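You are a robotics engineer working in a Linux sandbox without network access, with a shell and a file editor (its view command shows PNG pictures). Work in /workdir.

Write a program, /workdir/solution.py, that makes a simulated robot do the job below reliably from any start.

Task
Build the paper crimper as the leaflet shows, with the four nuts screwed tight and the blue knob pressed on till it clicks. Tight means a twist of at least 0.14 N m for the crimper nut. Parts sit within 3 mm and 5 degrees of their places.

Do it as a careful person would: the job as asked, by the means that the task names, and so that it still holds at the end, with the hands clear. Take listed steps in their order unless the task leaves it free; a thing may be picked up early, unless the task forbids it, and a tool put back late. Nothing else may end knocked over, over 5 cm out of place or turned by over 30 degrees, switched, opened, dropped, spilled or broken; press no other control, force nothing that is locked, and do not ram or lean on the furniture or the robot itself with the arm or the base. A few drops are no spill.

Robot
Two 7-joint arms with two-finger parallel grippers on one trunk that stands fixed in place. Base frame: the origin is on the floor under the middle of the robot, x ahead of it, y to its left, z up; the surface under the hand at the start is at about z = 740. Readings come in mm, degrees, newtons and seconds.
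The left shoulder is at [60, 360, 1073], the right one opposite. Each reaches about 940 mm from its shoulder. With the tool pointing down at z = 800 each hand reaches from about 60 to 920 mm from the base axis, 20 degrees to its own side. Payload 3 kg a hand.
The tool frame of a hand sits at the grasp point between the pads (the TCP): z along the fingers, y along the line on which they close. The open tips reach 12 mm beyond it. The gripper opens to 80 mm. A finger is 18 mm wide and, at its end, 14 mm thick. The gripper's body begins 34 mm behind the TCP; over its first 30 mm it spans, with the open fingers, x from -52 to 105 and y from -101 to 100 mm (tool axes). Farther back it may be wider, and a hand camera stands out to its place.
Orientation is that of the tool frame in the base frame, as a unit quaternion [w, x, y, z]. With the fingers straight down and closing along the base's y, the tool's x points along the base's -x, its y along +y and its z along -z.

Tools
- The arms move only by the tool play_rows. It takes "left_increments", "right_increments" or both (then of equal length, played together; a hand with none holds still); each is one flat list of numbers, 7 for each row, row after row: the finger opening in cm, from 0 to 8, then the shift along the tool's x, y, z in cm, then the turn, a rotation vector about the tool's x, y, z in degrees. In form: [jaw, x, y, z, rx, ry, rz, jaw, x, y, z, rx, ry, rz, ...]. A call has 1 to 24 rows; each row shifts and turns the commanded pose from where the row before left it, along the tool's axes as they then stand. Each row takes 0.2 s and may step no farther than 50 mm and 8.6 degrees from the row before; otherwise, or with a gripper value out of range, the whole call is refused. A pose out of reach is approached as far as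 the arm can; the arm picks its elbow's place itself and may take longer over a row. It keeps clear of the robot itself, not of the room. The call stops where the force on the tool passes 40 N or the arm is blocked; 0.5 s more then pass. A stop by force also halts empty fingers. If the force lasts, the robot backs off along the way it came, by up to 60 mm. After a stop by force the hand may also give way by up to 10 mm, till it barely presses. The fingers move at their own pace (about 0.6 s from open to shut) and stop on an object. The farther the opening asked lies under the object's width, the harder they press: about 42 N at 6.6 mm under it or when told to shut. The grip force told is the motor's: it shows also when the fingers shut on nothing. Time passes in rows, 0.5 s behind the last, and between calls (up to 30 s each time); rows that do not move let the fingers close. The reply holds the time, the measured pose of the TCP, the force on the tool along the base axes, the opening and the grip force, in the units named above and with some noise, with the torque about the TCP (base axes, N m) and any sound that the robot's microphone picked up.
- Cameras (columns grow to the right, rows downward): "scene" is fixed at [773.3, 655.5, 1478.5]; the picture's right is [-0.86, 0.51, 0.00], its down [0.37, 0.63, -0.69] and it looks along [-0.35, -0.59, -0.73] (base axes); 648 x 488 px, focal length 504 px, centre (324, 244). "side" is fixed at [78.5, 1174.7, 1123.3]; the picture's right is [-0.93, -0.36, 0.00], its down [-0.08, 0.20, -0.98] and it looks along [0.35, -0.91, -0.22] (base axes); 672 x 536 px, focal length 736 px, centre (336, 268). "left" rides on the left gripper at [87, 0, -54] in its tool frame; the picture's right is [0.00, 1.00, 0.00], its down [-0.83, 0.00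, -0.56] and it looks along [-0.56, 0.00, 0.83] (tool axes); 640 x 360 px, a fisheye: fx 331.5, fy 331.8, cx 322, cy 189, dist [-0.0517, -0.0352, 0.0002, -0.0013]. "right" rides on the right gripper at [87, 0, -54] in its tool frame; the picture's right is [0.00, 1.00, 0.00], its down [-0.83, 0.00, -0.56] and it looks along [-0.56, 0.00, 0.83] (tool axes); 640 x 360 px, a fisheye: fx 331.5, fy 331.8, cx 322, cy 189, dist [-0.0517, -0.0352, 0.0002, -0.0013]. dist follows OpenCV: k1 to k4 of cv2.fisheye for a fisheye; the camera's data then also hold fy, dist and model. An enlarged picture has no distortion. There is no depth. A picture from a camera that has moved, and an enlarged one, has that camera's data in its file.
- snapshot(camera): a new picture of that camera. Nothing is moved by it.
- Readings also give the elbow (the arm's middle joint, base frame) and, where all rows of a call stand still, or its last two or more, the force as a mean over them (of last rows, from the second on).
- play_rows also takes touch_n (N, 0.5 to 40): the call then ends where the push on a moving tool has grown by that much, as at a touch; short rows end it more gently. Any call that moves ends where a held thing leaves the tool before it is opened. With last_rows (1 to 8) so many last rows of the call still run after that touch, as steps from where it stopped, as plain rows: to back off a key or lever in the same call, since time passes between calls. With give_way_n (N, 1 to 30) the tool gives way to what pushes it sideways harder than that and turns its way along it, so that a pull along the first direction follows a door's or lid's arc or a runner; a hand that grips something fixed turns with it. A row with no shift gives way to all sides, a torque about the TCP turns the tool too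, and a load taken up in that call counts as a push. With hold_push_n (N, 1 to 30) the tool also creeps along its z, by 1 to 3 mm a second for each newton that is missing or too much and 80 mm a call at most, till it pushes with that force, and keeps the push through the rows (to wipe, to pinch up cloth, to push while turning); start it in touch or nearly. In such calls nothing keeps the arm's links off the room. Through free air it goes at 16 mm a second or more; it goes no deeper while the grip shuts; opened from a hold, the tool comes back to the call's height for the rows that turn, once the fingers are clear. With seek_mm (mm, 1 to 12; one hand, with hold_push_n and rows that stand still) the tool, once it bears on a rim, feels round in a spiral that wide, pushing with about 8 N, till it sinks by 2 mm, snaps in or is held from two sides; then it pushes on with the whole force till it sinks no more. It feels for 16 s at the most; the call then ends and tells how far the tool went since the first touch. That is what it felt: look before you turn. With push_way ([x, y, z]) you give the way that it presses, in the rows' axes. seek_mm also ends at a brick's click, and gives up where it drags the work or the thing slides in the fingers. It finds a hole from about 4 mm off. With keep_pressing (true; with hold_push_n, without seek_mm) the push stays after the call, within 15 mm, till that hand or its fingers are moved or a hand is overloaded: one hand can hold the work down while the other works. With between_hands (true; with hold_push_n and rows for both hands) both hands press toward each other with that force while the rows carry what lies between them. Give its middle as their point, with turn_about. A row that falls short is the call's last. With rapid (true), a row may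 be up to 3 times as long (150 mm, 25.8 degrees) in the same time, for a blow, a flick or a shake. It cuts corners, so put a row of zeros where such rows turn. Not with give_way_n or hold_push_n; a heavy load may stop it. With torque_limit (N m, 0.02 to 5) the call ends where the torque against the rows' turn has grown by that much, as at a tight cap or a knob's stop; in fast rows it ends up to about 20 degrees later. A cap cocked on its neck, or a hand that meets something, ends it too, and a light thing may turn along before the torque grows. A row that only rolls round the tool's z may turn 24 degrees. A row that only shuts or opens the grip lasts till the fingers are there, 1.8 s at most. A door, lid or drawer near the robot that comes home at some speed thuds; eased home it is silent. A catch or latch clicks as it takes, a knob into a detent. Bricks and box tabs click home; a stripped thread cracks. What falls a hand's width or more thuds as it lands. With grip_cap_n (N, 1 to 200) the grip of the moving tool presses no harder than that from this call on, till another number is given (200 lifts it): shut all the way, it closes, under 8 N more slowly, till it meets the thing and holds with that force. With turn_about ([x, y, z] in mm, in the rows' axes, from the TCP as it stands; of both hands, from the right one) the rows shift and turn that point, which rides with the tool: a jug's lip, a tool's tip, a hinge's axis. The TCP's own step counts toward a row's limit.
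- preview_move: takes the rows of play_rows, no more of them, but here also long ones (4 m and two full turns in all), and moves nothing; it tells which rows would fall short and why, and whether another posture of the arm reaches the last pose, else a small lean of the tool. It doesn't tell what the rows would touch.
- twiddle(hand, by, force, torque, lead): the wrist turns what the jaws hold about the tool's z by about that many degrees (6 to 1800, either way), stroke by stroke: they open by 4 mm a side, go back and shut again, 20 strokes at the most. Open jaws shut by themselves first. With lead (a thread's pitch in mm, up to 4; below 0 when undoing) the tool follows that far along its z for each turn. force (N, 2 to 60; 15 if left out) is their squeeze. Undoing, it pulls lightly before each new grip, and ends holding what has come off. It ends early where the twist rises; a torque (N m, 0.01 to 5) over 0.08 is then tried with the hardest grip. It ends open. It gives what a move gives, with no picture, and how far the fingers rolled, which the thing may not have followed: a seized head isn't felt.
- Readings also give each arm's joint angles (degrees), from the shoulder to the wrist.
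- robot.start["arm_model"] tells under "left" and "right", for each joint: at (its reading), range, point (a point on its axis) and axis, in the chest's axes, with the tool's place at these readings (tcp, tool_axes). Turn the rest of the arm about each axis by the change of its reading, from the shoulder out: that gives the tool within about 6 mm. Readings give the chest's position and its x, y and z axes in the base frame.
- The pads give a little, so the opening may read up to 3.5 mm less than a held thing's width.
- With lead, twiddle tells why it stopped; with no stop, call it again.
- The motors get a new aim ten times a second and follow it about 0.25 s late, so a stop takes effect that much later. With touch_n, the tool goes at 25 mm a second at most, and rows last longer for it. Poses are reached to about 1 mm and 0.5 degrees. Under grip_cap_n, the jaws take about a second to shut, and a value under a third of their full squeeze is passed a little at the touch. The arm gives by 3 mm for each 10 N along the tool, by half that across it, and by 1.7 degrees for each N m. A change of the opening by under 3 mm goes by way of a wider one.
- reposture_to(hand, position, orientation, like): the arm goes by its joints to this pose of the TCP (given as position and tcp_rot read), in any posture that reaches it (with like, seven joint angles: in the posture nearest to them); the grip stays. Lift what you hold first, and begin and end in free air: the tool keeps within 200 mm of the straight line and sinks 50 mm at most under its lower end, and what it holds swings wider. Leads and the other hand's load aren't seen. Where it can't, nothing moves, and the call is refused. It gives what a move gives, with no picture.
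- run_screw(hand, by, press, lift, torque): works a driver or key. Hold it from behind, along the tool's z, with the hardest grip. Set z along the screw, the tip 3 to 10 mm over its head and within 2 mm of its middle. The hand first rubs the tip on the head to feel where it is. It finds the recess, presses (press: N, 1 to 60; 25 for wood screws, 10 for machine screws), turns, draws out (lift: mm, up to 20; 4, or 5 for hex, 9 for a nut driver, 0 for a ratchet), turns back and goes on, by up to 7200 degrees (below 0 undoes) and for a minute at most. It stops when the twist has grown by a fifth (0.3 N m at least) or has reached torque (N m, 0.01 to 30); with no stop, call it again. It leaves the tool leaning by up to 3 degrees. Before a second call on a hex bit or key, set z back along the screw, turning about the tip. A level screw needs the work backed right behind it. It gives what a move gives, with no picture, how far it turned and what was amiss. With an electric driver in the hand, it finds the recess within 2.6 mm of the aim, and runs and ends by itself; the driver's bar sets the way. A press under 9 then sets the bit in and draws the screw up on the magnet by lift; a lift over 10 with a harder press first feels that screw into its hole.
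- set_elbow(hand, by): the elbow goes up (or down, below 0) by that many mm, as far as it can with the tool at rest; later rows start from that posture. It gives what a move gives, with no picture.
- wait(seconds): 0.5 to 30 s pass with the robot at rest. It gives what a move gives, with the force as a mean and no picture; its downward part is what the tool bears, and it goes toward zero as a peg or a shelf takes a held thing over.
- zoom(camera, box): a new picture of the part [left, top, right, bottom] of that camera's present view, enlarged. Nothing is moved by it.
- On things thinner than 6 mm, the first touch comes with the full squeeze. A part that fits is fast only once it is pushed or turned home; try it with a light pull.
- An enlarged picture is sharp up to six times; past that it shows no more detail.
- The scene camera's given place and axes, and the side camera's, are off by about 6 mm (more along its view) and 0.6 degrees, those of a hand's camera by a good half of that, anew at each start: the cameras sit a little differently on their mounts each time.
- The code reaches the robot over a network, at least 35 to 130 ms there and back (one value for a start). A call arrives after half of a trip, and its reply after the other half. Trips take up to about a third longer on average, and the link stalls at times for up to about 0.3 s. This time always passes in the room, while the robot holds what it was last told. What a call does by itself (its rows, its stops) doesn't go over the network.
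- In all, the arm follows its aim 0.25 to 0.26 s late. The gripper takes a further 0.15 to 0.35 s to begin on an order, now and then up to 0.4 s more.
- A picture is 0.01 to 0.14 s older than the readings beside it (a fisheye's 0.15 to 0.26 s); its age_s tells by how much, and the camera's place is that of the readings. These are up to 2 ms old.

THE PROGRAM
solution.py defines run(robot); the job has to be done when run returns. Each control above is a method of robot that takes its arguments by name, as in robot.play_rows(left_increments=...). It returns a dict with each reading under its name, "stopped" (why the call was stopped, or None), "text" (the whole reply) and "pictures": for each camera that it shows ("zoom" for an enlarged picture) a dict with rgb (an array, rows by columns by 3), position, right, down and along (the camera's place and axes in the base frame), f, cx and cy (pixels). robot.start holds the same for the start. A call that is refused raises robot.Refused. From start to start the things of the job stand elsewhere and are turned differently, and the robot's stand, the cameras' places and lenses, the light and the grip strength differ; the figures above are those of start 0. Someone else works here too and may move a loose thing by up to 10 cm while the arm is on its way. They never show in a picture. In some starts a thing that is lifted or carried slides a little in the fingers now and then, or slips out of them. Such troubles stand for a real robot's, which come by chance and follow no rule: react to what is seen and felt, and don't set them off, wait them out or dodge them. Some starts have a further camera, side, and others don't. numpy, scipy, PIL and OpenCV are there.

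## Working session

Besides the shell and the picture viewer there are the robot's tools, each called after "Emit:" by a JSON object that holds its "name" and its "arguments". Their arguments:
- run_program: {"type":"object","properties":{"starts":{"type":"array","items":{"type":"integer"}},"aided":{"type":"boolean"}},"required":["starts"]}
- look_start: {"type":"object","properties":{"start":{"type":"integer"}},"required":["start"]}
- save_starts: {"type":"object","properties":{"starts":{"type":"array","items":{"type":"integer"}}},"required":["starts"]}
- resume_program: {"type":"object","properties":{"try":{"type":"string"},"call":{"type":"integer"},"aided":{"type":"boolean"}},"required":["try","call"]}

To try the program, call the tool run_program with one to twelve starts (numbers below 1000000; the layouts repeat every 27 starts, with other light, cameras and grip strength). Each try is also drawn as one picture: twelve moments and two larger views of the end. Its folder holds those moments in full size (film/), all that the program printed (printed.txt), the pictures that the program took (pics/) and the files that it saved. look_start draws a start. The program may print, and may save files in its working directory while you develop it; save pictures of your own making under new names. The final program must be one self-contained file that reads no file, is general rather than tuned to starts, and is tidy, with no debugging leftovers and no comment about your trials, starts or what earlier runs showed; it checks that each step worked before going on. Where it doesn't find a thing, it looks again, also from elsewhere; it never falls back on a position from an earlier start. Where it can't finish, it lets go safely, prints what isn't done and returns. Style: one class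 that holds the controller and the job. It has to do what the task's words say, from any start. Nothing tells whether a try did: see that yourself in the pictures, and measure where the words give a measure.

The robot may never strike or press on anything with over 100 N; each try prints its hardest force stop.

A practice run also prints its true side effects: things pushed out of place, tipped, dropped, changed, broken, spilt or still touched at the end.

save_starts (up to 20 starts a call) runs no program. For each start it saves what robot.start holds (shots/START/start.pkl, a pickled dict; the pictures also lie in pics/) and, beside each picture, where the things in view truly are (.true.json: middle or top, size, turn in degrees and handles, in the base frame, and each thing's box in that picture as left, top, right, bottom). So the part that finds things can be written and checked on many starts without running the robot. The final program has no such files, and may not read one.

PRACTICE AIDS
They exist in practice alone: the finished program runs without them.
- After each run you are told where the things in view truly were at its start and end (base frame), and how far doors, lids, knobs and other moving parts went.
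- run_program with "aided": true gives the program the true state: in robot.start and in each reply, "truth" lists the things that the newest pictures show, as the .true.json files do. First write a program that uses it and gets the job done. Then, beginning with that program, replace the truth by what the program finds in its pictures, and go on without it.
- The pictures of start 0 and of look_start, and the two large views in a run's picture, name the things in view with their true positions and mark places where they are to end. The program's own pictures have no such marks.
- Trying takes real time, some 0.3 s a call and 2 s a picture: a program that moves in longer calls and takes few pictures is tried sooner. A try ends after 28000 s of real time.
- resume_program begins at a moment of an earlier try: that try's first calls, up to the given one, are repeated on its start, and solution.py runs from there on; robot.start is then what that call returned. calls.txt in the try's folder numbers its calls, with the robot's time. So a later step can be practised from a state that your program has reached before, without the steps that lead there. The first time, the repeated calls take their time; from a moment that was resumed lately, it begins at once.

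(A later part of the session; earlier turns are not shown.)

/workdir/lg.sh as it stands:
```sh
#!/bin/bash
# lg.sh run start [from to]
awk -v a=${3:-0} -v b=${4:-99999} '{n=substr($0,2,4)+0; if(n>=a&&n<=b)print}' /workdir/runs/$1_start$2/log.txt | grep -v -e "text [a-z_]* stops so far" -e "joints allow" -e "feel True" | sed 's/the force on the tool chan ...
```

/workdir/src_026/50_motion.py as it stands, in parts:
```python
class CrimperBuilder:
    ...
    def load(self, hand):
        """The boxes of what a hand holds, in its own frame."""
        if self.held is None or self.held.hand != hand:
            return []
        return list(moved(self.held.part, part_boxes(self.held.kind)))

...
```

```bash
cd /workdir; bash lg.sh 027 0 690 832 | grep -v "measure right knob sc 0.[012]" | cut -c1-190
```

```text
[ 696 755.2] measure right base sc 0.59 d [-0.4 -0.5 0. ] r [-0. 0. 0.2] -> [550.3 -64.6 749. ] head 0.2 lean 0.0 | err [0.3 0.4 0. ] tyaw -90.0 ttilt 0
[ 703 760.9] measure right base sc 0.56 d [0.4 0.2 0. ] r [ 0. -0. -0.] -> [550.6 -64.5 749.1] head 0.2 lean 0.0 | err [0.6 0.5 0.1] tyaw -90.0 ttilt 0
[ 706 760.9] SETBACK the knob is not seen in its place 
[ 706 760.9] survey
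[ 730 784.3] surveyed base [550.5 -64.8 749.1] head 0.0 lean 0.0 | err [0.5 0.2 0.1] tyaw -90.0 ttilt 0 board [550. -69.5 749.1] leaflet [715.4 -68.8 740. ]
[ 730 784.3] sightings knob 551,-191 0.94; 543,-187 0.61; 551,-191 0.59
[ 730 784.3] STEP fill knob cpu 40 wall 1509
[ 742 797.2] lying score 0.64 off 3.1
[ 742 797.2] inspect knob [ 551. -191.] sc 0.94 -> [ 549.1 -191.1 764.7] head -16.9 lean 179.6 | err [ 0.1 -0.1 0.7] tyaw -137.0 ttilt 180
[ 742 797.2] choose none 0.0s
[ 742 797.2] choose none 0.1s
[ 744 797.2] choose right w 40 cost 1.71 pick [ 550.3 -193.4 767.8 -61.7 35.4 18.6 -0. ] place [436.6 88.7 775.6 111.6 25.7 26.7 -0. ] SPOT 0.3s
[ 751 807.4] measure right knob sc 0.63 d [ 0.3 -0.1 0.4] r [-0.3 0.1 0.1] -> [ 549.4 -191.2 765.1] head -16.8 lean 179.7 | err [ 0.4 -0.2 1.1] tyaw -137.0 ttilt 180
[ 757 815.7] picked gap 39.4
[ 765 830.3] stopped: stopped in row 13 (right hand): the force on the tool changed by as mu at [435.7 89.6 776.8] F [ 0. -0.3 0. ]
[ 765 830.3] feel False off [-1.2 1.3 8.9] rot [-0.1 -0.3 0.1] F [ 0. -0.3 0. ]
[ 765 830.3] let_go gap 39.4 part [433.7 91.6 773.3] head -174.2 lean 105.2 | err [ 0.7 -0.4 0.3] tyaw 30.0 ttilt 106
[ 782 847.6] lying score 0.63 off 6.2
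[ 782 847.6] inspect knob [434.9 90.4] sc 1.10 -> [441.5 74.1 766. ] head -126.1 lean 54.9 | err [ 0.5 0.1 -0. ] tyaw 36.0 ttilt 55
[ 787 855.1] choose right w 40 cost 0.01 pick [437.2 79. 774.6 135. -2. 2.2 0. ] place [ 550.6 -175.6 790.3 -90. 35. 0. -0. ] seat 0.0s
[ 795 865.6] measure right knob sc 0.75 d [-0.1 0.1 0. ] r [-0. 0. -0.] -> [441.4 74.1 766. ] head -126.1 lean 54.9 | err [0.4 0.1 0. ] tyaw 36.0 ttilt 55
[ 801 873.1] picked gap 39.6
[ 810 885.9] measure right base sc 0.78 d [-0.1 0.1 -0. ] r [-0. -0. 0.1] -> [550.4 -64.7 749. ] head 0.1 lean 0.0 | err [ 0.4 0.3 -0. ] tyaw -90.0 ttilt 0
[ 811 885.9] measure right knob sc 0.60 d [0. 0.1 0.1] r [ 0. -0. -0.] -> [ 550.8 -192.7 878.6] head -0.1 lean 89.9 | err [-0.2 -0.7 -0.4] tyaw -180.0 ttilt 90
[ 812 885.9] measure right knob sc 0.63 d [ 0.1 0.1 -0. ] r [ 0. -0. -0.] -> [ 550.9 -192.7 878.5] head -0.0 lean 89.9 | err [-0.1 -0.7 -0.5] tyaw -180.0 ttilt 90
[ 813 885.9] measure right knob sc 0.60 d [0. 0.1 3.3] r [ 0.2 -0. -0.1] -> [ 550.8 -192.7 878.3] head -0.1 lean 90.1 | err [-0.2 -0.7 -0.7] tyaw -180.0 ttilt 90
[ 814 885.9] measure right knob sc 0.45 d [ 0.1 -0.3 5.5] r [ 1.2 -0. 0. ] -> [ 550.9 -193.1 877. ] head -0.3 lean 91.1 | err [-0.1 -1.1 -2. ] tyaw -180.0 ttilt 90
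[ 819 896.4] stopped: stopped in row 14 (left hand): the force on the tool changed by as muc at [549.6 19.7 793.8] F [-0.5 0.6 0.8]
[ 826 910.0] stopped: stopped in row 7 (right hand): the force on the tool passed its limit at [ 551.3 -159.9 792.3] F [ 0.5 -2. -0.9]
[ 826 910.0] pressed False [ 0.9 -95.2 43.3] gap 39.6 left [-0.9 85.3 45.1]
[ 826 910.0] let_go gap 39.6 part [ 551.4 -148.7 789.6] head -0.1 lean 89.5 | err [ 0.4 -0.7 -0.4] tyaw 180.0 ttilt 90
[ 832 916.2] measure right base sc 0.81 d [-0.2 0.9 0.1] r [-0. 0. 0.1] -> [550.3 -63.8 749.1] head 0.2 lean 0.0 | err [0.3 0.2 0.1] tyaw -90.0 ttilt 0
```

```bash
cd /workdir; cat src/50_motion.py; ls runs/027_start0 runs/027_start0/film | head -50
```

```text
class CrimperBuilder:
    """The robot's controls, what is known of the table, and the job. A setback raises RuntimeError."""

    def __init__(self, robot):
        self.robot, self.state, self.arms = robot, robot.start, robot.start["arm_model"]
        self.opening = {hand: 80.0 for hand in HANDS}
        self.mount = {hand: MOUNT for hand in HANDS}
        self.level, self.board_colour = {}, {}
        self.base = self.board = self.leaflet = self.held = None
        self.sightings, self.dead_ends, self.snags, self.tries = [], [], [], []
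        self.surveys, self.survey_due, self.clicked = 0, False, False
        self.steps = make_seats()
        self.seats = [seat for step in self.steps for seat in step]

    # ------------------------------------------------------------ what stands where

    def crimper(self):
        """The boxes of the posts and of the parts that are mounted."""
        things = [box(self.base, (x - 3, y - 3, 0), (x + 3, y + 3, POST_TOP)) for x, y in POSTS]
        for seat in self.seats:
            if seat.filled:
                things += list(moved(self.base @ seat.frame, part_boxes(seat.kind)))
        return things

    def fixed_things(self, leeway=0):
        """The boxes of all that a hand must never run into; the leaflet may be taken to stand a little farther back."""
        if self.base is None:
            return []
        ground = [box(self.board, (-163, -373, -20), (163, 373, 0)),
                  box(self.board, (-900, -900, -30), (900, 900, -BOARD_THICKNESS)),
                  box(self.board, (-900, WALL_Y - 100, 0), (900, WALL_Y, 900)),
                  box(self.base, (-48, -82, 0), (48, 82, PLATE_TOP))]
        fixtures = [box(self.board, (x - dx, y - dy, 0), (x + dx, y + dy, top)) for x, y, dx, dy, top in FIXTURES]
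        return ground + fixtures + self.crimper() + list(moved(self.leaflet @ shift(leeway), LEAFLET_BODY))

    def missing_kinds(self):
        return {seat.kind for seat in self.seats if not seat.filled}

    def sightings_beside(self, boxes):
        """The sightings of parts that are still needed, except for those at these boxes."""
        return [sighting for sighting in self.sightings if sighting.kind in self.missing_kinds()
                and clearance([box(sighting.frame, (0, 0, -20), (0, 0, 10))], boxes) > 13]

    def loose_things(self, but=()):
        """Rough boxes round the parts that were sighted, except for those at the given boxes."""
        return self.snags + [box(one.frame, (*np.negative(FOOTPRINT[one.kind]), -22), (*FOOTPRINT[one.kind], 12))
                             for one in self.sightings_beside(but) if one.score > 0.7]

    def off_board(self, points):
        """How far points lie outside the board; below 0 where they are on it."""
        return (abs(apply(inv(self.board), points)[..., :2]) - (160, 370)).max(-1)

    # ------------------------------------------------------------ moving

    def tool(self, hand):
        rotation = Rotation.from_quat(np.roll(self.state[hand + "_tcp_rot"], -1)).as_matrix()
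        return pose(rotation, self.state[hand + "_position"])

    def joints(self, hand):
        return np.array(self.state[hand + "_joint angles"])

    def gap(self, hand):
        return self.state[hand + "_finger_gap"]

    def load(self, hand):
        """The boxes of what a hand holds, in its own frame."""
        if self.held is None or self.held.hand != hand:
            return []
        return list(moved(self.held.part, part_boxes(self.held.kind)))

    def rows(self, hand, stops, step, step_angle=8.4):
        """The rows that take a hand from where it is through these poses."""
        path = [self.tool(hand)]
        for stop in stops:
            path += line(path[-1], stop, step, step_angle)
        steps = [inv(last) @ tool for last, tool in zip(path, path[1:])]
        return [[self.opening[hand] / 10, *step[:3, 3] / 10, *rotation_vector(step)] for step in steps]

    def play(self, hand, stops, step=49.0, rest=0, **options):
        """Moves a hand through some poses and rests for some rows; tells whether it got through."""
        rows = self.rows(hand, stops, step) + rest * [[self.opening[hand] / 10] + 6 * [0.0]]
        for first in range(0, len(rows), 24):
            increments = {hand + "_increments": np.ravel(rows[first:first + 24]).tolist()}
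            self.state = self.robot.play_rows(**increments, **options)
            sounds = self.state["text"].partition("heard")[2]
            self.clicked |= "snap" in sounds or "click" in sounds
            if self.state["stopped"]:
                return False
        return True

    def move(self, hand, goal, **options):
        return self.play(hand, [goal], **options)

    def feel(self, hand, goal, force=TOUCH):
        """Moves slowly toward a pose until the hand touches something; tells whether it got there."""
        return self.move(hand, goal, step=4, touch_n=force)

    def shifted(self, hand, offset):
        return shift(*offset) @ self.tool(hand)

    def set_fingers(self, hand, opening):
        self.opening[hand] = min(opening, 80)
        self.play(hand, [], rest=3)

    def steady(self, hand):
        """Waits till a hand has come to rest."""
        for _ in range(4):
            before = self.tool(hand)
            self.play(hand, [], rest=1)
            if norm(self.tool(hand)[:3, 3] - before[:3, 3]) < 0.4:
                return

    def wall(self):
        return WALL_Y + (20 if self.board is None else self.board[1, 3])

    def elbow_room(self, hand, postures):
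        """How far an elbow stays from where the arm would touch the wall."""
        return arm_poses(self.arms[hand], postures)[1][:, 3, 1] - self.wall() - 130

    def posture(self, hand, tool):
        """The easiest joint angles for a tool pose, and how awkward they are."""
        ahead, roll = -SIDE[hand] * azimuth(hand, tool[:3, 3]), SIDE[hand] * wrist_of(hand, tool)[2] - 45
        guesses = [(ahead - swivel, 10, swivel, 125, 0, 55, roll) for swivel in (0, 15, -15, 30, -30)]
        postures, costs = solve_arm(self.arms[hand], tool, guesses)
        costs += 15 / np.maximum(self.elbow_room(hand, postures), 1e-3)
        return postures[costs.argmin()], costs.min()

    def reaches(self, hand, *stops):
        """Whether an arm gets with ease through some poses, and to the height above them where it is most cramped."""
        stops = raised(stops[0], 870), *stops
        postures, costs = zip(*(self.posture(hand, stop) for stop in stops))
        if max(costs) > AWKWARD:
            return False
        self.park(OTHER[hand])
        way = arm_poses(self.arms[hand], np.linspace(self.joints(hand), postures[0], 10)[1:-1])[0]
        rows = self.rows(hand, [*way, *stops], 400, 90)
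        return "fall short" not in self.robot.preview_move(**{hand + "_increments": np.ravel(rows).tolist()})["text"]

    def route(self, hand, goal):
        """The poses and postures of a way from above a hand to above a goal, over the loose parts and clear of all."""
        arm = self.arms[hand]
        shape = hand_boxes(max(self.opening[hand], self.gap(hand))) + self.load(hand)
        if clearance(column(goal, shape), self.fixed_things()) < 0:
            raise RuntimeError(f"there is no room for the {hand} hand")
        things = self.fixed_things() + [box(np.eye(4), (0, -900, 0), (1200, 900, TABLE_Z + 42))]
        for height, bow in CROSSINGS:
            start, end = raised(self.tool(hand), height), raised(goal, height)
            first, (last, cost) = solve_arm(arm, start, [self.joints(hand)])[0][0], self.posture(hand, end)
            postures = sweep(arm, first, last, bow)
            tools = [start, *arm_poses(arm, postures)[0][1:-1], end]
            checks = [start] + [tool for pair in zip(tools, tools[1:]) for tool in line(*pair, 22)]
            if (cost < 5 * AWKWARD and self.elbow_room(hand, postures[1:]).min() > 5
                    and all(clearance(moved(tool, shape), things) > 18 for tool in checks)):
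                return tools, postures
        raise RuntimeError(f"there is no clear way for the {hand} hand")

    def go(self, hand, goal):
        """Takes a hand to a pose in short legs, for the elbow wanders sideways and has to be brought back."""
        tools, postures = self.route(hand, goal)
        for first in range(0, len(tools), 9):
            posture = postures[first:first + 9][-1]
            if not self.play(hand, tools[first:first + 9]):
                raise RuntimeError(f"the {hand} hand was stopped on its way: {self.state['stopped']}")
            if abs(self.joints(hand) - posture).max() > 15:
                with suppress(self.robot.Refused):
                    self.state = self.robot.reposture_to(
                        hand=hand, position=self.state[hand + "_position"], orientation=self.state[hand + "_tcp_rot"],
                        like=posture.tolist())
        if tools[-1][2, 3] > goal[2, 3]:
            self.move(hand, goal)
        miss = inv(self.tool(hand)) @ goal
        if norm(miss[:3, 3]) > 12 or norm(rotation_vector(miss)) > 4:
            raise RuntimeError(f"the {hand} hand did not get where it was sent")

    def park(self, hand):
        parking = tool_pose((400, 480, 1020) if hand == "left" else (450, max(-480, self.wall() + 200), 1020))
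        if norm(parking[:3, 3] - self.tool(hand)[:3, 3]) > 30:
            self.go(hand, parking)

    def travel(self, hand, goal):
        """Takes a hand to a pose and brings it to rest there, with the other hand out of the way."""
        self.park(OTHER[hand])
        self.go(hand, goal)
        self.steady(hand)
runs/027_start0:
calls.pkl
calls.txt
film
film.png
i0115.pkl
i0154.pkl
i0202.pkl
i0245.pkl
i0293.pkl
i0339.pkl
i0386.pkl
i0438.pkl
i0483.pkl
i0610.pkl
i0742.pkl
i0782.pkl
i0897.pkl
i0936.pkl
i1044.pkl
i1073.pkl
i1110.pkl
log.txt
m0031.jpg
m0031.pkl
m0035.jpg
m0035.pkl
m0041.jpg
m0041.pkl
m0046.jpg
m0046.pkl
m0050.jpg
m0050.pkl
m0056.jpg
m0056.pkl
m0061.jpg
m0061.pkl
m0071.jpg
m0071.pkl
m0076.jpg
m0076.pkl
m0081.jpg
m0081.pkl
m0086.jpg
m0086.pkl
m0091.jpg
m0091.pkl
m0096.jpg
m0096.pkl
m0101.jpg
```

```bash
cd /workdir; ls runs/027_start0/film; cat > t_tr.py <<'E'
import pickle,sys,numpy as np
c=pickle.load(open(f'runs/{sys.argv[1]}/calls.pkl','rb'))
print(type(c),len(c)); 
e=c[int(sys.argv[2])]
print(type(e), (e.keys() if hasattr(e,'keys') else [type(x) for x in e]))
print(str(e)[:1500])
E
python t_tr.py 027_start0 750; cat t_c.py
```

```text
00_0s.png
01_46s.png
02_79s.png
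03_131s.png
04_204s.png
05_316s.png
06_437s.png
07_602s.png
08_746s.png
09_922s.png
10_1080s.png
11_1320s.png
<class 'tuple'> 4
import pickle,sys,numpy as np
np.set_printoptions(precision=1,suppress=True,linewidth=200)
f=open(f'runs/{sys.argv[1]}/calls.pkl','rb'); a,b=int(sys.argv[2]),int(sys.argv[3])
while True:
    try: n,name,k,r=pickle.load(f)
    except EOFError: break
    if a<=n<=b:
        h=[x for x in ('left','right') if x+'_increments' in k or k.get('hand')==x][0]
        print(n,r['t'],name[:4],h[0],np.array(r[h+'_position']),'F',np.array(r[h+'_force']),'gap',r[h+'_finger_gap'],r[h+'_grasp_force'],(r['stopped'] or '')[:150], r['text'].partition('heard')[2][:30])Traceback (most recent call last):
  File "/workdir/t_tr.py", line 4, in <module>
    e=c[int(sys.argv[2])]
      ~^^^^^^^^^^^^^^^^^^
IndexError: tuple index out of range
```

View /workdir/runs/027_start0/film.png

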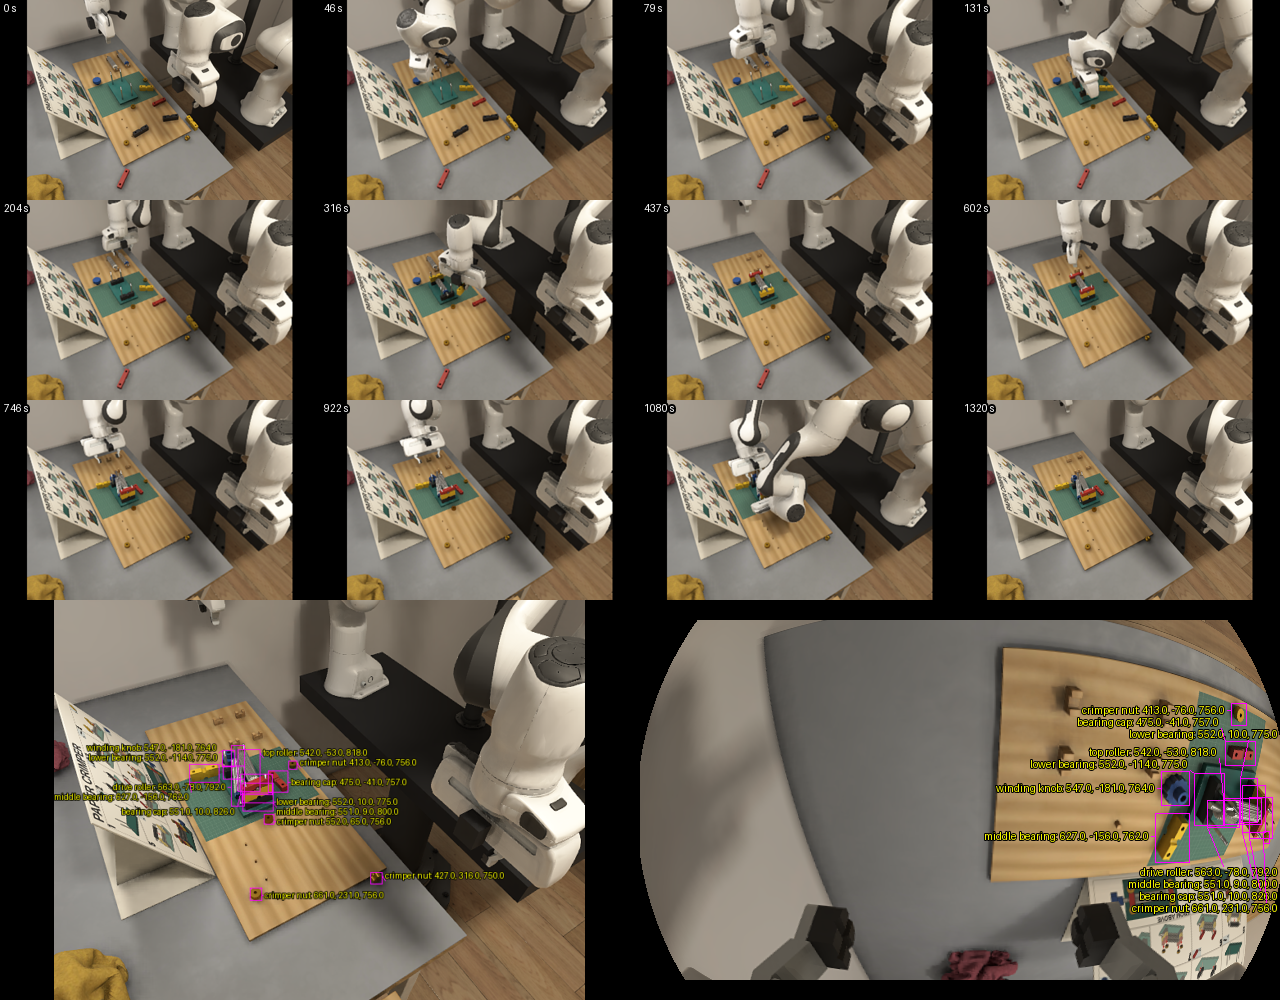

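```bash
cd /workdir; bash lg.sh 027 0 600 700 | cut -c1-190; python t_c.py 027_start0 640 680
```

```text
[ 610 640.3] lying score 0.62 off 3.3
[ 610 640.3] inspect knob [ 551. -179.] sc 0.53 -> [ 548. -171.3 769.2] head -0.3 lean 90.0 | err [-0. -0.3 0.2] tyaw -180.0 ttilt 90
[ 612 640.3] choose right w 40 cost 0.75 pick [ 547.3 -180.6 772.9 -88.4 20. -10. 0. ] place [ 549.5 -180. 790.8 -89.8 20. 0.1 -0. ] seat 0.0s
[ 620 652.3] measure right knob sc 0.51 d [-0.2 0.2 0.3] r [-0. -0.2 -0.2] -> [ 547.8 -171.1 769.5] head -0.4 lean 90.0 | err [-0.2 -0.1 0.5] tyaw -180.0 ttilt 90
[ 626 660.8] picked gap 39.8
[ 630 663.7] measure right base sc 0.79 d [ 0.2 0.1 -0. ] r [-0. -0. 0.1] -> [549.5 -70. 749. ] head 0.2 lean 0.0 | err [ 0.5 -0. 0. ] tyaw -90.0 ttilt 0
[ 631 663.7] measure right knob sc 0.63 d [ 0. -0.2 -0.2] r [-0.1 -0. 0.1] -> [ 550.1 -198.3 877.7] head 0.2 lean 89.8 | err [ 0.1 -0.3 -0.3] tyaw -179.0 ttilt 90
[ 632 663.7] measure right knob sc 0.62 d [ 0. -0.2 -0.2] r [-0.1 -0. 0.1] -> [ 550.1 -198.3 877.7] head 0.3 lean 89.7 | err [ 0.1 -0.3 -0.3] tyaw -179.0 ttilt 90
[ 633 663.7] measure right knob sc 0.57 d [ 0. -0.4 3.1] r [ 0.7 -0. 0.1] -> [ 550.1 -198.5 877.4] head 0.0 lean 90.6 | err [ 0.1 -0.5 -0.6] tyaw -179.0 ttilt 90
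[ 634 663.7] measure right knob sc 0.44 d [ 0.2 -2.1 2.5] r [-0.3 0. -0. ] -> [ 550.2 -200.2 873.4] head 0.2 lean 89.6 | err [ 0.2 -2.2 -4.6] tyaw -179.0 ttilt 90
[ 634 663.7] FAULT knob part6.5
[ 638 672.9] stopped: stopped in row 14 (left hand): the force on the tool changed by as muc at [549.3 15. 792.6] F [0.4 0.2 0.5]
[ 639 676.9] stopped: stopped in row 17 (right hand): the force on the tool changed by as mu at [ 550.7 -208.3 822.7] F [-0.2 -1.2 2.2]
[ 639 676.9] feel False off [ 0.7 -1. 32. ] rot [-0.1 0.1 -0.1] F [-0.2 -1.2 2.2]
[ 643 679.5] measure right base sc 0.56 d [-0.1 0. 0. ] r [ 0. -0. 0.2] -> [549.4 -70. 749. ] head 0.4 lean 0.0 | err [ 0.4 -0. 0. ] tyaw -90.0 ttilt 0
[ 644 679.5] measure right knob sc 0.63 d [0. 0. 0.] r [ 0.2 -0. 0. ] -> [ 548.6 -199.2 878.9] head 0.2 lean 90.4 | err [ 0.6 -0.2 -0.1] tyaw -179.0 ttilt 90
[ 645 679.5] measure right knob sc 0.63 d [-0. 0. 0.1] r [ 0.3 -0. 0.1] -> [ 548.6 -199.2 878.9] head 0.1 lean 90.6 | err [ 0.6 -0.2 -0.1] tyaw -179.0 ttilt 90
[ 646 679.5] measure right knob sc 0.58 d [-0.1 -0.1 3.2] r [ 0.9 -0. 0. ] -> [ 548.6 -199.3 878.6] head -0.0 lean 91.1 | err [ 0.6 -0.3 -0.4] tyaw -179.0 ttilt 90
[ 647 679.5] measure right knob sc 0.40 d [ 0.2 -1.8 3. ] r [4.2 0. 0. ] -> [ 548.9 -201. 874.9] head -1.0 lean 94.4 | err [ 0.9 -2. -4.1] tyaw -179.0 ttilt 90
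[ 650 685.7] stopped: stopped in row 15 (left hand): the force on the tool changed by as muc at [548.3 14.2 796.1] F [ 0.1 0.6 -0.5]
[ 651 689.6] stopped: stopped in row 16 (right hand): the force on the tool changed by as mu at [ 550.1 -207.2 824.7] F [1.7 0.3 1.5]
[ 651 689.6] feel False off [-0.2 0.1 34. ] rot [ 0.1 0. -0.1] F [1.7 0.3 1.5]
[ 652 691.2] stopped: stopped in row 5 (right hand): the force on the tool changed by as muc at [ 550.1 -198.5 824.8] F [-0.1 -2.4 0.4]
[ 652 691.2] feel False off [ 0.2 -19.7 0.1] rot [-0.3 0.2 -0.1] F [-0.1 -2.4 0.4]
[ 653 708.4] text play_rows the right tool went since the first touch: [0.1, 1.1, 2.0]
[ 658 711.8] measure right base sc 0.76 d [-0. 0.2 -0. ] r [ 0. -0. -0.1] -> [549.4 -69.8 749. ] head 0.3 lean 0.0 | err [ 0.4 0.2 -0. ] tyaw -90.0 ttilt 0
[ 659 711.8] measure right knob sc 0.63 d [ 0. 0. -0.] r [-0.3 -0. -0. ] -> [ 550.1 -197.9 877.9] head 0.4 lean 89.6 | err [ 0.1 -0.9 -0.1] tyaw -180.0 ttilt 90
[ 660 711.8] measure right knob sc 0.64 d [ 0. -0. -0.1] r [ 0. -0.1 -0. ] -> [ 550.1 -197.9 877.9] head 0.3 lean 89.9 | err [ 0.1 -0.9 -0.1] tyaw -180.0 ttilt 90
[ 661 711.8] measure right knob sc 0.61 d [ 0. -0.2 3.1] r [ 0.4 -0. -0.1] -> [ 550. -198.1 877.5] head 0.2 lean 90.3 | err [ 0. -1.1 -0.5] tyaw -180.0 ttilt 90
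[ 662 711.8] measure right knob sc 0.43 d [ 0.2 -1.9 2.7] r [-0.5 0. -0.1] -> [ 550.2 -199.8 873.6] head 0.4 lean 89.4 | err [ 0.2 -2.8 -4.4] tyaw -180.0 ttilt 90
[ 666 719.1] stopped: stopped in row 15 (left hand): the force on the tool changed by as muc at [548.2 14.7 794.6] F [-0.1 0.4 0.4]
[ 673 733.3] pressed False [ 1.9 -88.3 42.1] gap 39.8 left [ 0.4 90.1 45.6]
[ 673 733.3] let_go gap 39.8 part [ 551.4 -148.3 787.3] head 0.2 lean 89.2 | err [ 0.4 -0.3 -0.7] tyaw 179.0 ttilt 89
[ 679 739.7] measure right base sc 0.74 d [1. 5.3 0.1] r [-0. 0. -0.1] -> [550.3 -64.6 749.1] head 0.1 lean 0.0 | err [0.4 0.4 0.1] tyaw -90.0 ttilt 0
[ 680 739.7] measure right knob sc 0.10 d [-0.3 0.4 -0. ] r [-0.4 -3.3 0.2] -> [ 550.3 -166.7 787. ] head 0.5 lean 89.6 | err [ 1.3 24.3 23. ] tyaw -137.0 ttilt 180
[ 681 739.7] measure right knob sc 0.16 d [ 0. -6.5 -0.1] r [-0.4 -1.3 0. ] -> [ 550.7 -181.6 786.9] head 0.3 lean 89.6 | err [ 1.7 9.4 22.9] tyaw -137.0 ttilt 180
[ 682 739.7] measure right knob sc 0.16 d [-0. 1.5 -0.2] r [-0.4 -1.1 0.1] -> [ 550.6 -181.6 786.9] head 0.3 lean 89.6 | err [ 1.6 9.4 22.9] tyaw -137.0 ttilt 180
[ 689 751.0] measure right base sc 0.62 d [ 0.4 0.4 -0. ] r [ 0. -0. -0.1] -> [550.7 -64.2 749. ] head 0.1 lean 0.0 | err [ 0.7 0.8 -0. ] tyaw -90.0 ttilt 0
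[ 690 751.0] measure right knob sc 0.18 d [-0.2 6.6 -0.1] r [-0.3 -0.5 -0.2] -> [ 550.6 -160. 786.9] head -0.0 lean 89.7 | err [ 1.6 31. 22.9] tyaw -137.0 ttilt 180
[ 691 751.0] measure right knob sc 0.18 d [-0.3 14.5 -0. ] r [-0.2 -0.8 -0.2] -> [ 550.6 -160.2 787. ] head -0.1 lean 89.8 | err [ 1.6 30.8 23. ] tyaw -137.0 ttilt 180
[ 692 751.0] measure right knob sc 0.20 d [ 0.2 -4.1 -0. ] r [ 0.2 -1.5 -0.7] -> [ 551.1 -186.7 787. ] head -0.7 lean 90.2 | err [ 2.1 4.3 23. ] tyaw -137.0 ttilt 180
[ 696 755.2] measure right base sc 0.59 d [-0.4 -0.5 0. ] r [-0. 0. 0.2] -> [550.3 -64.6 749. ] head 0.2 lean 0.0 | err [0.3 0.4 0. ] tyaw -90.0 ttilt 0
[ 697 755.2] measure right knob sc 0.20 d [ 0.6 -0.5 0.2] r [-0.2 1.5 -0.1] -> [ 551.2 -167.6 787.2] head 0.1 lean 89.8 | err [ 2.2 23.4 23.2] tyaw -137.0 ttilt 180
[ 698 755.2] measure right knob sc 0.25 d [-0. 0.2 -0. ] r [-0. -3.5 0.1] -> [ 550.6 -175. 787. ] head 0.3 lean 90.0 | err [ 1.6 16. 23. ] tyaw -137.0 ttilt 180
[ 699 755.2] measure right knob sc 0.19 d [0.5 0.2 0. ] r [-0.1 1.9 0.1] -> [ 551.2 -182.9 787. ] head 0.3 lean 89.9 | err [ 2.2 8.1 23. ] tyaw -137.0 ttilt 180
640 677.8 play l [548.5  45.  793. ] F [0.1 0.7 0.9] gap 24.0 0.1  
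641 678.8 play r [ 548.4 -208.8  882.5] F [0.  0.2 0. ] gap 39.8 42.2  
642 679.5 play r [ 548.6 -209.   882.5] F [0.1 0.7 0.8] gap 39.8 42.0  
648 681.3 play l [549.7  36.4 839.9] F [ 0.6  0.1 -0.1] gap 24.0 0.0  
649 682.2 play l [548.1  39.  793.6] F [ 1.4  0.4 -0.3] gap 24.0 0.1  
650 685.7 play l [548.3  14.2 796.1] F [ 0.1  0.6 -0.5] gap 24.0 0.0 stopped in row 15 (left hand): the force on the tool changed by as much as was asked; the commanded pose now lies on the row's line, as far along as t 
651 689.6 play r [ 550.1 -207.2  824.7] F [1.7 0.3 1.5] gap 39.8 42.1 stopped in row 16 (right hand): the force on the tool changed by as much as was asked; the commanded pose now lies on the row's line, as far along as  
652 691.2 play r [ 550.1 -198.5  824.8] F [-0.1 -2.4  0.4] gap 39.8 41.1 stopped in row 5 (right hand): the force on the tool changed by as much as was asked; the commanded pose now lies on the row's line, as far along as t 
653 708.4 play r [ 550.2 -197.1  826.8] F [-1.3 -9.1  0.8] gap 39.8 42.0  
654 709.1 play r [ 550.6 -203.5  826.6] F [-0.5  0.  -0.2] gap 39.8 42.0  
655 710.0 play l [546.4  44.9 795.7] F [ 0.6 -0.2  0.5] gap 24.0 0.1  
656 711.0 play r [ 549.7 -207.6  881.7] F [-0.2 -0.1 -0.2] gap 39.8 42.1  
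657 711.8 play r [ 550.  -207.7  881.7] F [0.1 0.6 0.4] gap 39.8 41.5  
663 713.6 play l [549.7  37.9 839.8] F [-0.1 -0.9 -0.4] gap 24.0 0.0  
664 714.8 repo l [549.4  37.7 839.8] F [-0.6 -0.1 -0.7] gap 24.0 0.1  
665 715.6 play l [550.6  37.5 795.1] F [ 1.5 -0.3  0.3] gap 24.0 0.0  
666 719.1 play l [548.2  14.7 794.6] F [-0.1  0.4  0.4] gap 24.0 0.1 stopped in row 15 (left hand): the force on the tool changed by as much as was asked; the commanded pose now lies on the row's line, as far along as t 
667 724.3 play r [ 550.2 -206.7  790.9] F [-0.9  0.1 -0.3] gap 39.8 41.1  
668 725.1 play r [ 550.  -203.2  790.8] F [-0.5 -0.3  0.2] gap 39.8 41.7  
669 725.8 play r [ 549.9 -199.4  791.5] F [-0.2  1.1  0.2] gap 39.8 41.3  
670 726.6 play r [ 549.8 -197.6  790.5] F [-0.4 -0.3 -0.6] gap 39.8 42.0  
671 728.2 play r [ 549.9 -178.1  789.3] F [ 0.1  1.2 -0.5] gap 39.8 42.2  
672 730.8 play r [ 550.  -164.6  790.4] F [ 0.8 -3.6 -0.8] gap 39.8 41.9  
673 733.3 play r [ 551.3 -158.1  791.1] F [  0.3 -21.2  -0.5] gap 39.8 41.7  
674 734.9 play r [ 550.  -148.6  790.9] F [-0.6  1.1 -0.9] gap 49.0 0.1  
675 736.3 play r [ 549.5 -207.6  792.2] F [-0.9  0.3  0.5] gap 49.0 0.1  
676 737.2 play l [550.   44.3 795.2] F [0.4 1.2 0.6] gap 24.0 0.0  
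677 738.1 play r [ 551.1 -209.6  880.5] F [ 0.5  0.2 -1.9] gap 49.0 0.1  
678 739.7 play r [ 551.1 -209.3  880.6] F [ 0.2  0.7 -1.3] gap 80.0 0.1  
```

```bash
cd /workdir; for s in 11 1 22; do echo == $s; bash lg.sh 027 $s | awk '/FAULT knob/{f=1} f' | grep -v "measure right knob sc 0.[012]" | grep -v "measure right base" | cut -c1-170 | head -42; done
```

```text
== 11
[ 645 674.2] FAULT knob force7
[ 650 683.8] stopped: stopped in row 13 (left hand): the force on the tool changed by as muc at [448. 4.4 793.8] F [ 0.4 -0.3 -0.5]
[ 656 693.2] stopped: stopped in row 3 (right hand): the force on the tool changed by as muc at [ 448.1 -206.6 782.1] F [-0.8 0.4 0.1]
[ 656 693.2] feel False off [ 0.4 -15.3 -0.8] rot [ 0.2 -0.1 -0.2] F [-0.8 0.4 0.1]
[ 657 694.3] stopped: stopped in row 3 (right hand): the force on the tool changed by as muc at [ 449. -205.5 783. ] F [ 0.7 -1.3 0.8]
[ 657 694.3] feel False off [ 0.9 -10.9 0.9] rot [ 0. -0. -0.] F [ 0.7 -1.3 0.8]
[ 658 696.4] stopped: stopped in row 8 (right hand): the force on the tool changed by as muc at [ 448. -203.2 782.9] F [-0.5 -0.5 0.6]
[ 659 699.0] pressed False [ 0.8 -117.7 33. ] gap 40.0 left [ 0.8 92.9 43.8]
[ 662 705.0] pressed False [ 0.1 -79. 33.3] gap 40.3 left [ 1.1 93.1 44.1]
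[ 662 705.0] let_go gap 40.3 part [ 448.1 -147.1 786.5] head 179.9 lean 89.4 | err [ 0.1 12.9 2.5] tyaw -10.0 ttilt 167
[ 694 731.1] SETBACK the knob is not seen in its place 
[ 694 731.1] STEP fill knob cpu 35 wall 1235
[ 694 731.1] survey
[ 717 752.7] surveyed base [448.7 -71.3 749. ] head 0.0 lean 0.0 | err [-0.3 -0.3 -0. ] tyaw -90.0 ttilt 0 board [447.8 -74.5 749. ] leaflet [612.9 -81. 740. ]
[ 717 752.7] sightings knob 447,-163 0.48
[ 757 788.1] lying score 0.49 off 3.7
[ 757 788.1] inspect knob [ 447. -167.] sc 0.64 -> [ 447.3 -163.3 762.7] head 17.2 lean 5.0 | err [ -0.7 0.7 -14.3] tyaw -12.0 ttilt 173
[ 759 788.1] choose right w 40 cost 0.64 pick [ 447.2 -166.3 773.9 92.5 34.9 0.6 -0. ] place [ 448.7 -183.3 789. -90. 60. 0. -0. ] seat 0.0s
[ 766 799.1] measure right knob sc 0.49 d [ 0.6 -1.4 0.2] r [1.5 0.4 0.6] -> [ 447.9 -164.7 762.9] head 17.8 lean 6.5 | err [ -0.1 -0.7 -14.1] tyaw -12.0 ttilt 173
[ 772 806.7] picked gap 39.9
[ 773 809.3] text play_rows heard: thud, thud
[ 781 817.7] measure right knob sc 0.31 d [0. 0.9 0.1] r [-2.3 -0. 0. ] -> [ 448.4 -197.5 878.9] head -179.2 lean 87.7 | err [ 0.4 14.5 4.9] tyaw 179.0 ttilt 93
[ 782 817.7] measure right knob sc 0.32 d [-0. -0.6 -1.9] r [-7.6 -0. -0.1] -> [ 448.4 -198.9 876.9] head -177.9 lean 82.3 | err [ 0.4 13.1 2.9] tyaw 179.0 ttilt 93
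[ 783 817.7] measure right knob sc 0.36 d [-0.1 1. -0.8] r [-4.4 -0. 0. ] -> [ 448.3 -197.4 874.5] head -178.7 lean 85.6 | err [ 0.3 14.6 0.5] tyaw 179.0 ttilt 93
[ 784 817.7] measure right knob sc 0.48 d [-0.1 1.4 1.7] r [-3.4 -0.1 -0.1] -> [ 448.3 -197. 873.5] head -179.0 lean 86.6 | err [ 0.3 15. -0.5] tyaw 179.0 ttilt 93
[ 784 817.7] FAULT knob slip7
[ 789 827.9] stopped: stopped in row 14 (left hand): the force on the tool changed by as muc at [448.6 13. 794.3] F [-0.1 0.7 -0.3]
[ 794 836.4] let_go gap 39.7 part [ 448.4 -179. 787. ] head -179.6 lean 89.7 | err [-0.6 15. 1. ] tyaw -180.0 ttilt 90
[ 817 857.1] measure right knob sc 0.31 d [-1.4 -6.6 -0.4] r [ 0. -7.7 -0.9] -> [ 447.3 -188.9 786.7] head -0.6 lean 90.0 | err [-1.7 4.1 17.7] tyaw -180.0 ttilt 90
[ 818 857.1] measure right knob sc 0.31 d [-1.5 1.2 -0.2] r [ 0.4 -7.9 -0.5] -> [ 447.2 -189.2 786.9] head -0.4 lean 90.4 | err [-1.8 3.8 17.9] tyaw -180.0 ttilt 90
[ 826 863.5] SETBACK the knob is not seen in its place 
[ 826 863.5] STEP fill knob cpu 45 wall 1450
[ 826 863.5] survey
[ 851 887.6] surveyed base [448.5 -71.7 749. ] head 0.1 lean 0.0 | err [-0.5 -0.7 -0. ] tyaw -90.0 ttilt 0 board [448. -74.7 749. ] leaflet [613.5 -79.4 740. ]
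[ 851 887.6] sightings knob 447,-187 0.82; 451,-187 0.79; 451,-203 0.50; 455,-203 0.47
[ 865 901.6] lying score 0.62 off 5.4
[ 865 901.6] inspect knob [ 447. -187.] sc 0.82 -> [ 448.4 -193.6 769.3] head -179.6 lean 89.9 | err [-0.6 -0.6 0.3] tyaw -180.0 ttilt 90
[ 865 901.6] choose none 0.0s
[ 865 901.6] choose none 0.1s
[ 870 910.2] choose left w 40 cost 0.23 pick [ 448.2 -186.3 773.3 -89.4 10.1 -3. 0. ] place [430.1 132.1 772.8 -61.3 1.3 17.9 -0. ] SPOT 0.3s
[ 878 922.1] measure left knob sc 0.70 d [ 0.1 -0.1 -0.3] r [ 0. -0.3 -0.3] -> [ 448.5 -193.7 769. ] head -179.9 lean 89.9 | err [-0.5 -0.7 -0. ] tyaw -180.0 ttilt 90
[ 884 929.7] picked gap 39.8
== 1
[ 497 496.2] FAULT knob drop4
[ 501 504.9] stopped: stopped in row 14 (left hand): the force on the tool changed by as muc at [547.3 104.4 797.4] F [0.1 0.2 0.3]
[ 507 516.1] DROPPED gap 36.0
[ 508 517.3] stopped: stopped in row 3 (right hand): the force on the tool changed by as muc at [ 548.1 -112.8 791.4] F [0.6 0.2 3.9]
[ 508 517.3] feel False off [ 0.3 -15.4 2.2] rot [ 0.1 -0.2 -0.1] F [0.6 0.2 3.9]
[ 508 517.3] let_go gap 34.9 part [548.3 -94.2 789.2] head 179.9 lean 90.1 | err [-0.7 -1.2 19.2] tyaw -174.0 ttilt 95
[ 515 523.4] measure right knob sc 0.36 d [ -0.3 -10.8 -0.1] r [ 0.4 -2.3 -1. ] -> [547.5 -93.1 786.7] head -1.2 lean 90.4 | err [-1.5 -1.1 17.7] tyaw 179.0 ttilt 90
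[ 516 523.4] measure right knob sc 0.38 d [-0.3 -2.8 -0.1] r [ 0.4 -3.4 -1. ] -> [547.5 -93.1 786.8] head -1.1 lean 90.4 | err [-1.5 -1.1 17.8] tyaw 179.0 ttilt 90
[ 517 523.4] measure right knob sc 0.35 d [-0.2 5.2 -0.2] r [ 0.4 -2.9 -1. ] -> [547.5 -93.1 786.7] head -1.1 lean 90.5 | err [-1.5 -1.1 17.7] tyaw 179.0 ttilt 90
[ 540 543.6] SETBACK the knob is not seen in its place 
[ 540 543.6] STEP fill knob cpu 28 wall 971
[ 540 543.6] survey
[ 565 567.9] surveyed base [547.9 19.6 749.1] head -0.1 lean 0.0 | err [-0.1 -0.4 0.1] tyaw -90.0 ttilt 0 board [548. 19.7 749. ] leaflet [713.2 31.5 740. ]
[ 565 567.9] sightings knob 551,-91 0.68; 547,-91 0.62; 555,-115 0.49
[ 580 582.7] lying score 0.70 off 5.2
[ 580 582.7] inspect knob [551. -91.] sc 0.68 -> [548.5 -91.8 769.2] head -1.7 lean 90.0 | err [-0.5 0.2 0.2] tyaw 179.0 ttilt 90
[ 582 582.7] choose right w 40 cost 0.98 pick [ 548.9 -101.2 772.9 -93.5 20.4 9.4 -0. ] place [547.7 -90.2 790.8 -90.1 20. -0. 0. ] seat 0.0s
[ 589 594.3] measure right knob sc 0.60 d [-0.1 0.4 0.1] r [-0.2 0.3 0.5] -> [548.4 -91.4 769.4] head -1.2 lean 89.8 | err [-0.6 0.6 0.4] tyaw 179.0 ttilt 90
[ 595 602.7] picked gap 40.3
[ 599 604.9] measure right knob sc 0.59 d [-0.1 -0.2 -0.8] r [0.1 0.1 0.1] -> [ 547.2 -106.7 878.4] head -0.1 lean 90.3 | err [ 0.2 0.3 -0.6] tyaw -180.0 ttilt 90
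[ 600 604.9] measure right knob sc 0.61 d [-0.1 -0.3 -0.9] r [0.5 0.1 0.1] -> [ 547.1 -106.8 878.3] head -0.2 lean 90.7 | err [ 0.1 0.2 -0.7] tyaw -180.0 ttilt 90
[ 601 604.9] measure right knob sc 0.60 d [-0.1 -0.4 2.4] r [0.8 0.1 0.1] -> [ 547.1 -106.9 878.2] head -0.4 lean 91.0 | err [ 0.1 0.1 -0.8] tyaw -180.0 ttilt 90
[ 602 604.9] measure right knob sc 0.48 d [-0.1 -1.1 4.3] r [1.7 0. 0. ] -> [ 547.2 -107.6 876.5] head -0.7 lean 91.9 | err [ 0.2 -0.6 -2.5] tyaw -180.0 ttilt 90
[ 602 604.9] FAULT knob offz5
[ 606 613.9] stopped: stopped in row 13 (left hand): the force on the tool changed by as muc at [546.4 104.9 794. ] F [0.4 0. 0.4]
[ 612 623.6] stopped: stopped in row 3 (right hand): the force on the tool changed by as muc at [ 548.9 -103.9 785.4] F [-0.4 -1. 0.1]
[ 612 623.6] feel False off [ 0.9 -15.4 -0.4] rot [-0. 0.3 0. ] F [-0.4 -1. 0.1]
[ 618 626.9] measure right knob sc 0.40 d [-0. 1.1 -2.5] r [-2.2 -0. -0.1] -> [ 548.3 -106.2 881. ] head 0.9 lean 87.8 | err [0.3 0.8 2. ] tyaw -180.0 ttilt 90
[ 619 626.9] measure right knob sc 0.50 d [ 0. 0.2 -4.5] r [-1.2 0.1 0.1] -> [ 548.4 -107.1 879. ] head 0.7 lean 88.9 | err [ 0.4 -0.1 -0. ] tyaw -180.0 ttilt 90
[ 620 626.9] measure right knob sc 0.61 d [ 0. -0. -1.5] r [-0.2 0.1 0. ] -> [ 548.3 -107.3 878.5] head 0.4 lean 89.8 | err [ 0.3 -0.3 -0.5] tyaw -180.0 ttilt 90
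[ 621 626.9] measure right knob sc 0.63 d [-0. -0.1 1.9] r [ 0.7 0.1 -0. ] -> [ 548.3 -107.4 878.4] head 0.1 lean 90.7 | err [ 0.3 -0.4 -0.6] tyaw -180.0 ttilt 90
[ 624 632.8] stopped: stopped in row 13 (left hand): the force on the tool changed by as muc at [549.3 104.2 796.7] F [0.6 0.4 0.1]
[ 629 642.1] stopped: stopped in row 5 (right hand): the force on the tool changed by as muc at [548.6 -90.6 790.3] F [-0.5 1.5 -0.8]
[ 629 642.1] feel False off [ 0.6 -2.2 -0.7] rot [ 0.3 -0.1 0.2] F [-0.5 1.5 -0.8]
[ 629 642.1] pressed True [ 0.8 -110.7 41.4] gap 40.3 left [ 1.6 85.2 48. ]
[ 629 642.1] let_go gap 40.3 part [548.5 -81. 786.2] head 0.2 lean 90.3 | err [-0.5 -1. -0.8] tyaw 180.0 ttilt 90
[ 636 648.3] measure right knob sc 0.66 d [0.5 1.9 0.1] r [-0.1 1.6 -0.2] -> [548.5 -80.4 786.9] head -0.1 lean 89.9 | err [-0.5 0.6 -0.1] tyaw -180.0 ttilt 90
[ 636 648.3] height_in 0.1
[ 636 648.3] STEP withdraw cpu 35 wall 1176
== 22
[ 509 501.2] FAULT knob shut
[ 513 509.9] stopped: stopped in row 13 (left hand): the force on the tool changed by as muc at [497.6 -44.9 795.9] F [ 0.2 -0.1 -0.5]
[ 519 520.5] stopped: stopped in row 2 (right hand): the force on the tool passed its limit at [ 501.3 -266.6 804. ] F [-0.6 0.4 1.1]
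[ 519 520.5] DROPPED gap 0.0
[ 520 522.0] stopped: stopped in row 5 (right hand): the force on the tool changed by as muc at [ 502.3 -256.5 803.3] F [0.4 0. 0.1]
[ 520 522.0] feel False off [ 1. -7.9 -0.7] rot [-0.1 -0.1 0. ] F [0.4 0. 0.1]
[ 521 524.7] stopped: stopped in row 10 (right hand): the force on the tool changed by as mu at [ 502.3 -248.3 805.2] F [-0.4 -2.3 6.8]
[ 522 527.3] pressed False [ 5.6 -113.5 57.3] gap 0.0 left [ 0.4 89.4 47.4]
[ 522 527.3] let_go gap 0.0 part [ 503.6 -225.6 803.1] head 180.0 lean 89.7 | err [ 1.6 4.4 34.1] tyaw 177.0 ttilt 75
[ 553 552.3] SETBACK the knob is not seen in its place 
[ 553 552.3] STEP fill knob cpu 28 wall 1003
[ 553 552.3] survey
[ 576 573.6] surveyed base [ 498.1 -125.8 748.9] head 0.2 lean 0.0 | err [ 0.1 0.2 -0.1] tyaw -90.0 ttilt 0 board [ 498.4 -127.7 748.9] leaflet [ 663.6 -129.1 739.9]
[ 576 573.6] sightings knob 503,-247 0.68; 507,-243 0.64
[ 590 587.9] lying score 0.62 off 9.7
[ 590 587.9] inspect knob [ 503. -247.] sc 0.68 -> [ 502.2 -236.2 768.7] head -3.5 lean 90.0 | err [ 0.2 -0.2 -0.3] tyaw 177.0 ttilt 90
[ 592 587.9] choose right w 40 cost 0.67 pick [ 501.4 -245.5 772.5 -92.9 19.8 -4.1 0. ] place [ 498.4 -235.7 790.7 -89.8 20. 0.1 -0. ] seat 0.0s
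[ 600 599.4] measure right knob sc 0.61 d [-0.4 -0.4 0.3] r [-0. -0.3 0.1] -> [ 501.8 -236.5 769. ] head -3.4 lean 90.0 | err [-0.2 -0.5 -0. ] tyaw 177.0 ttilt 90
[ 606 608.0] picked gap 40.0
[ 610 610.0] measure right knob sc 0.64 d [-0.1 -1.1 0.1] r [1. 0. 0.1] -> [ 498. -256.1 876.9] head -0.1 lean 91.4 | err [-0. -1.1 -0.1] tyaw -179.0 ttilt 90
[ 611 610.0] measure right knob sc 0.63 d [-0.2 -1.1 0.1] r [1. 0. 0.1] -> [ 497.9 -256.1 876.9] head -0.1 lean 91.5 | err [-0.1 -1.1 -0.1] tyaw -179.0 ttilt 90
[ 612 610.0] measure right knob sc 0.57 d [-0.1 -1.1 3.5] r [1.1 0. 0.1] -> [ 498. -256.2 876.8] head -0.2 lean 91.5 | err [-0. -1.2 -0.2] tyaw -179.0 ttilt 90
[ 613 610.0] measure right knob sc 0.41 d [ 0.1 -3.2 1.7] r [ 0.1 0. -0. ] -> [ 498.2 -258.2 871.6] head -0.0 lean 90.6 | err [ 0.2 -3.2 -5.4] tyaw -179.0 ttilt 90
[ 618 620.6] stopped: stopped in row 14 (left hand): the force on the tool changed by as muc at [497.8 -41.6 793.1] F [ 0.4 0.6 -0.9]
[ 623 630.1] stopped: stopped in row 5 (right hand): the force on the tool changed by as muc at [ 498.4 -235.5 789.7] F [ 0. -0.1 -0.8]
[ 623 630.1] text play_rows heard: snap | stops so far: 1, the hardest at 46 N
[ 623 630.1] feel False off [-0.2 -1.9 -0.2] rot [ 0. -0. -0.1] F [ 0. -0.1 -0.8]
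[ 623 630.1] pressed True [ 0.4 -109.3 40.9] gap 40.0 left [-0.3 85.5 44.8]
[ 623 630.1] let_go gap 40.0 part [ 498.3 -227.1 786.6] head 0.1 lean 90.0 | err [ 0.3 -1.1 -0.4] tyaw -180.0 ttilt 90
[ 630 635.8] measure right knob sc 0.65 d [-0. 1.9 0. ] r [0.1 1.1 0. ] -> [ 498.5 -226.7 786.8] head 0.2 lean 90.1 | err [ 0.5 0.3 -0.2] tyaw -180.0 ttilt 90
[ 630 635.8] height_in 0.1
[ 630 635.8] STEP withdraw cpu 35 wall 1177
```

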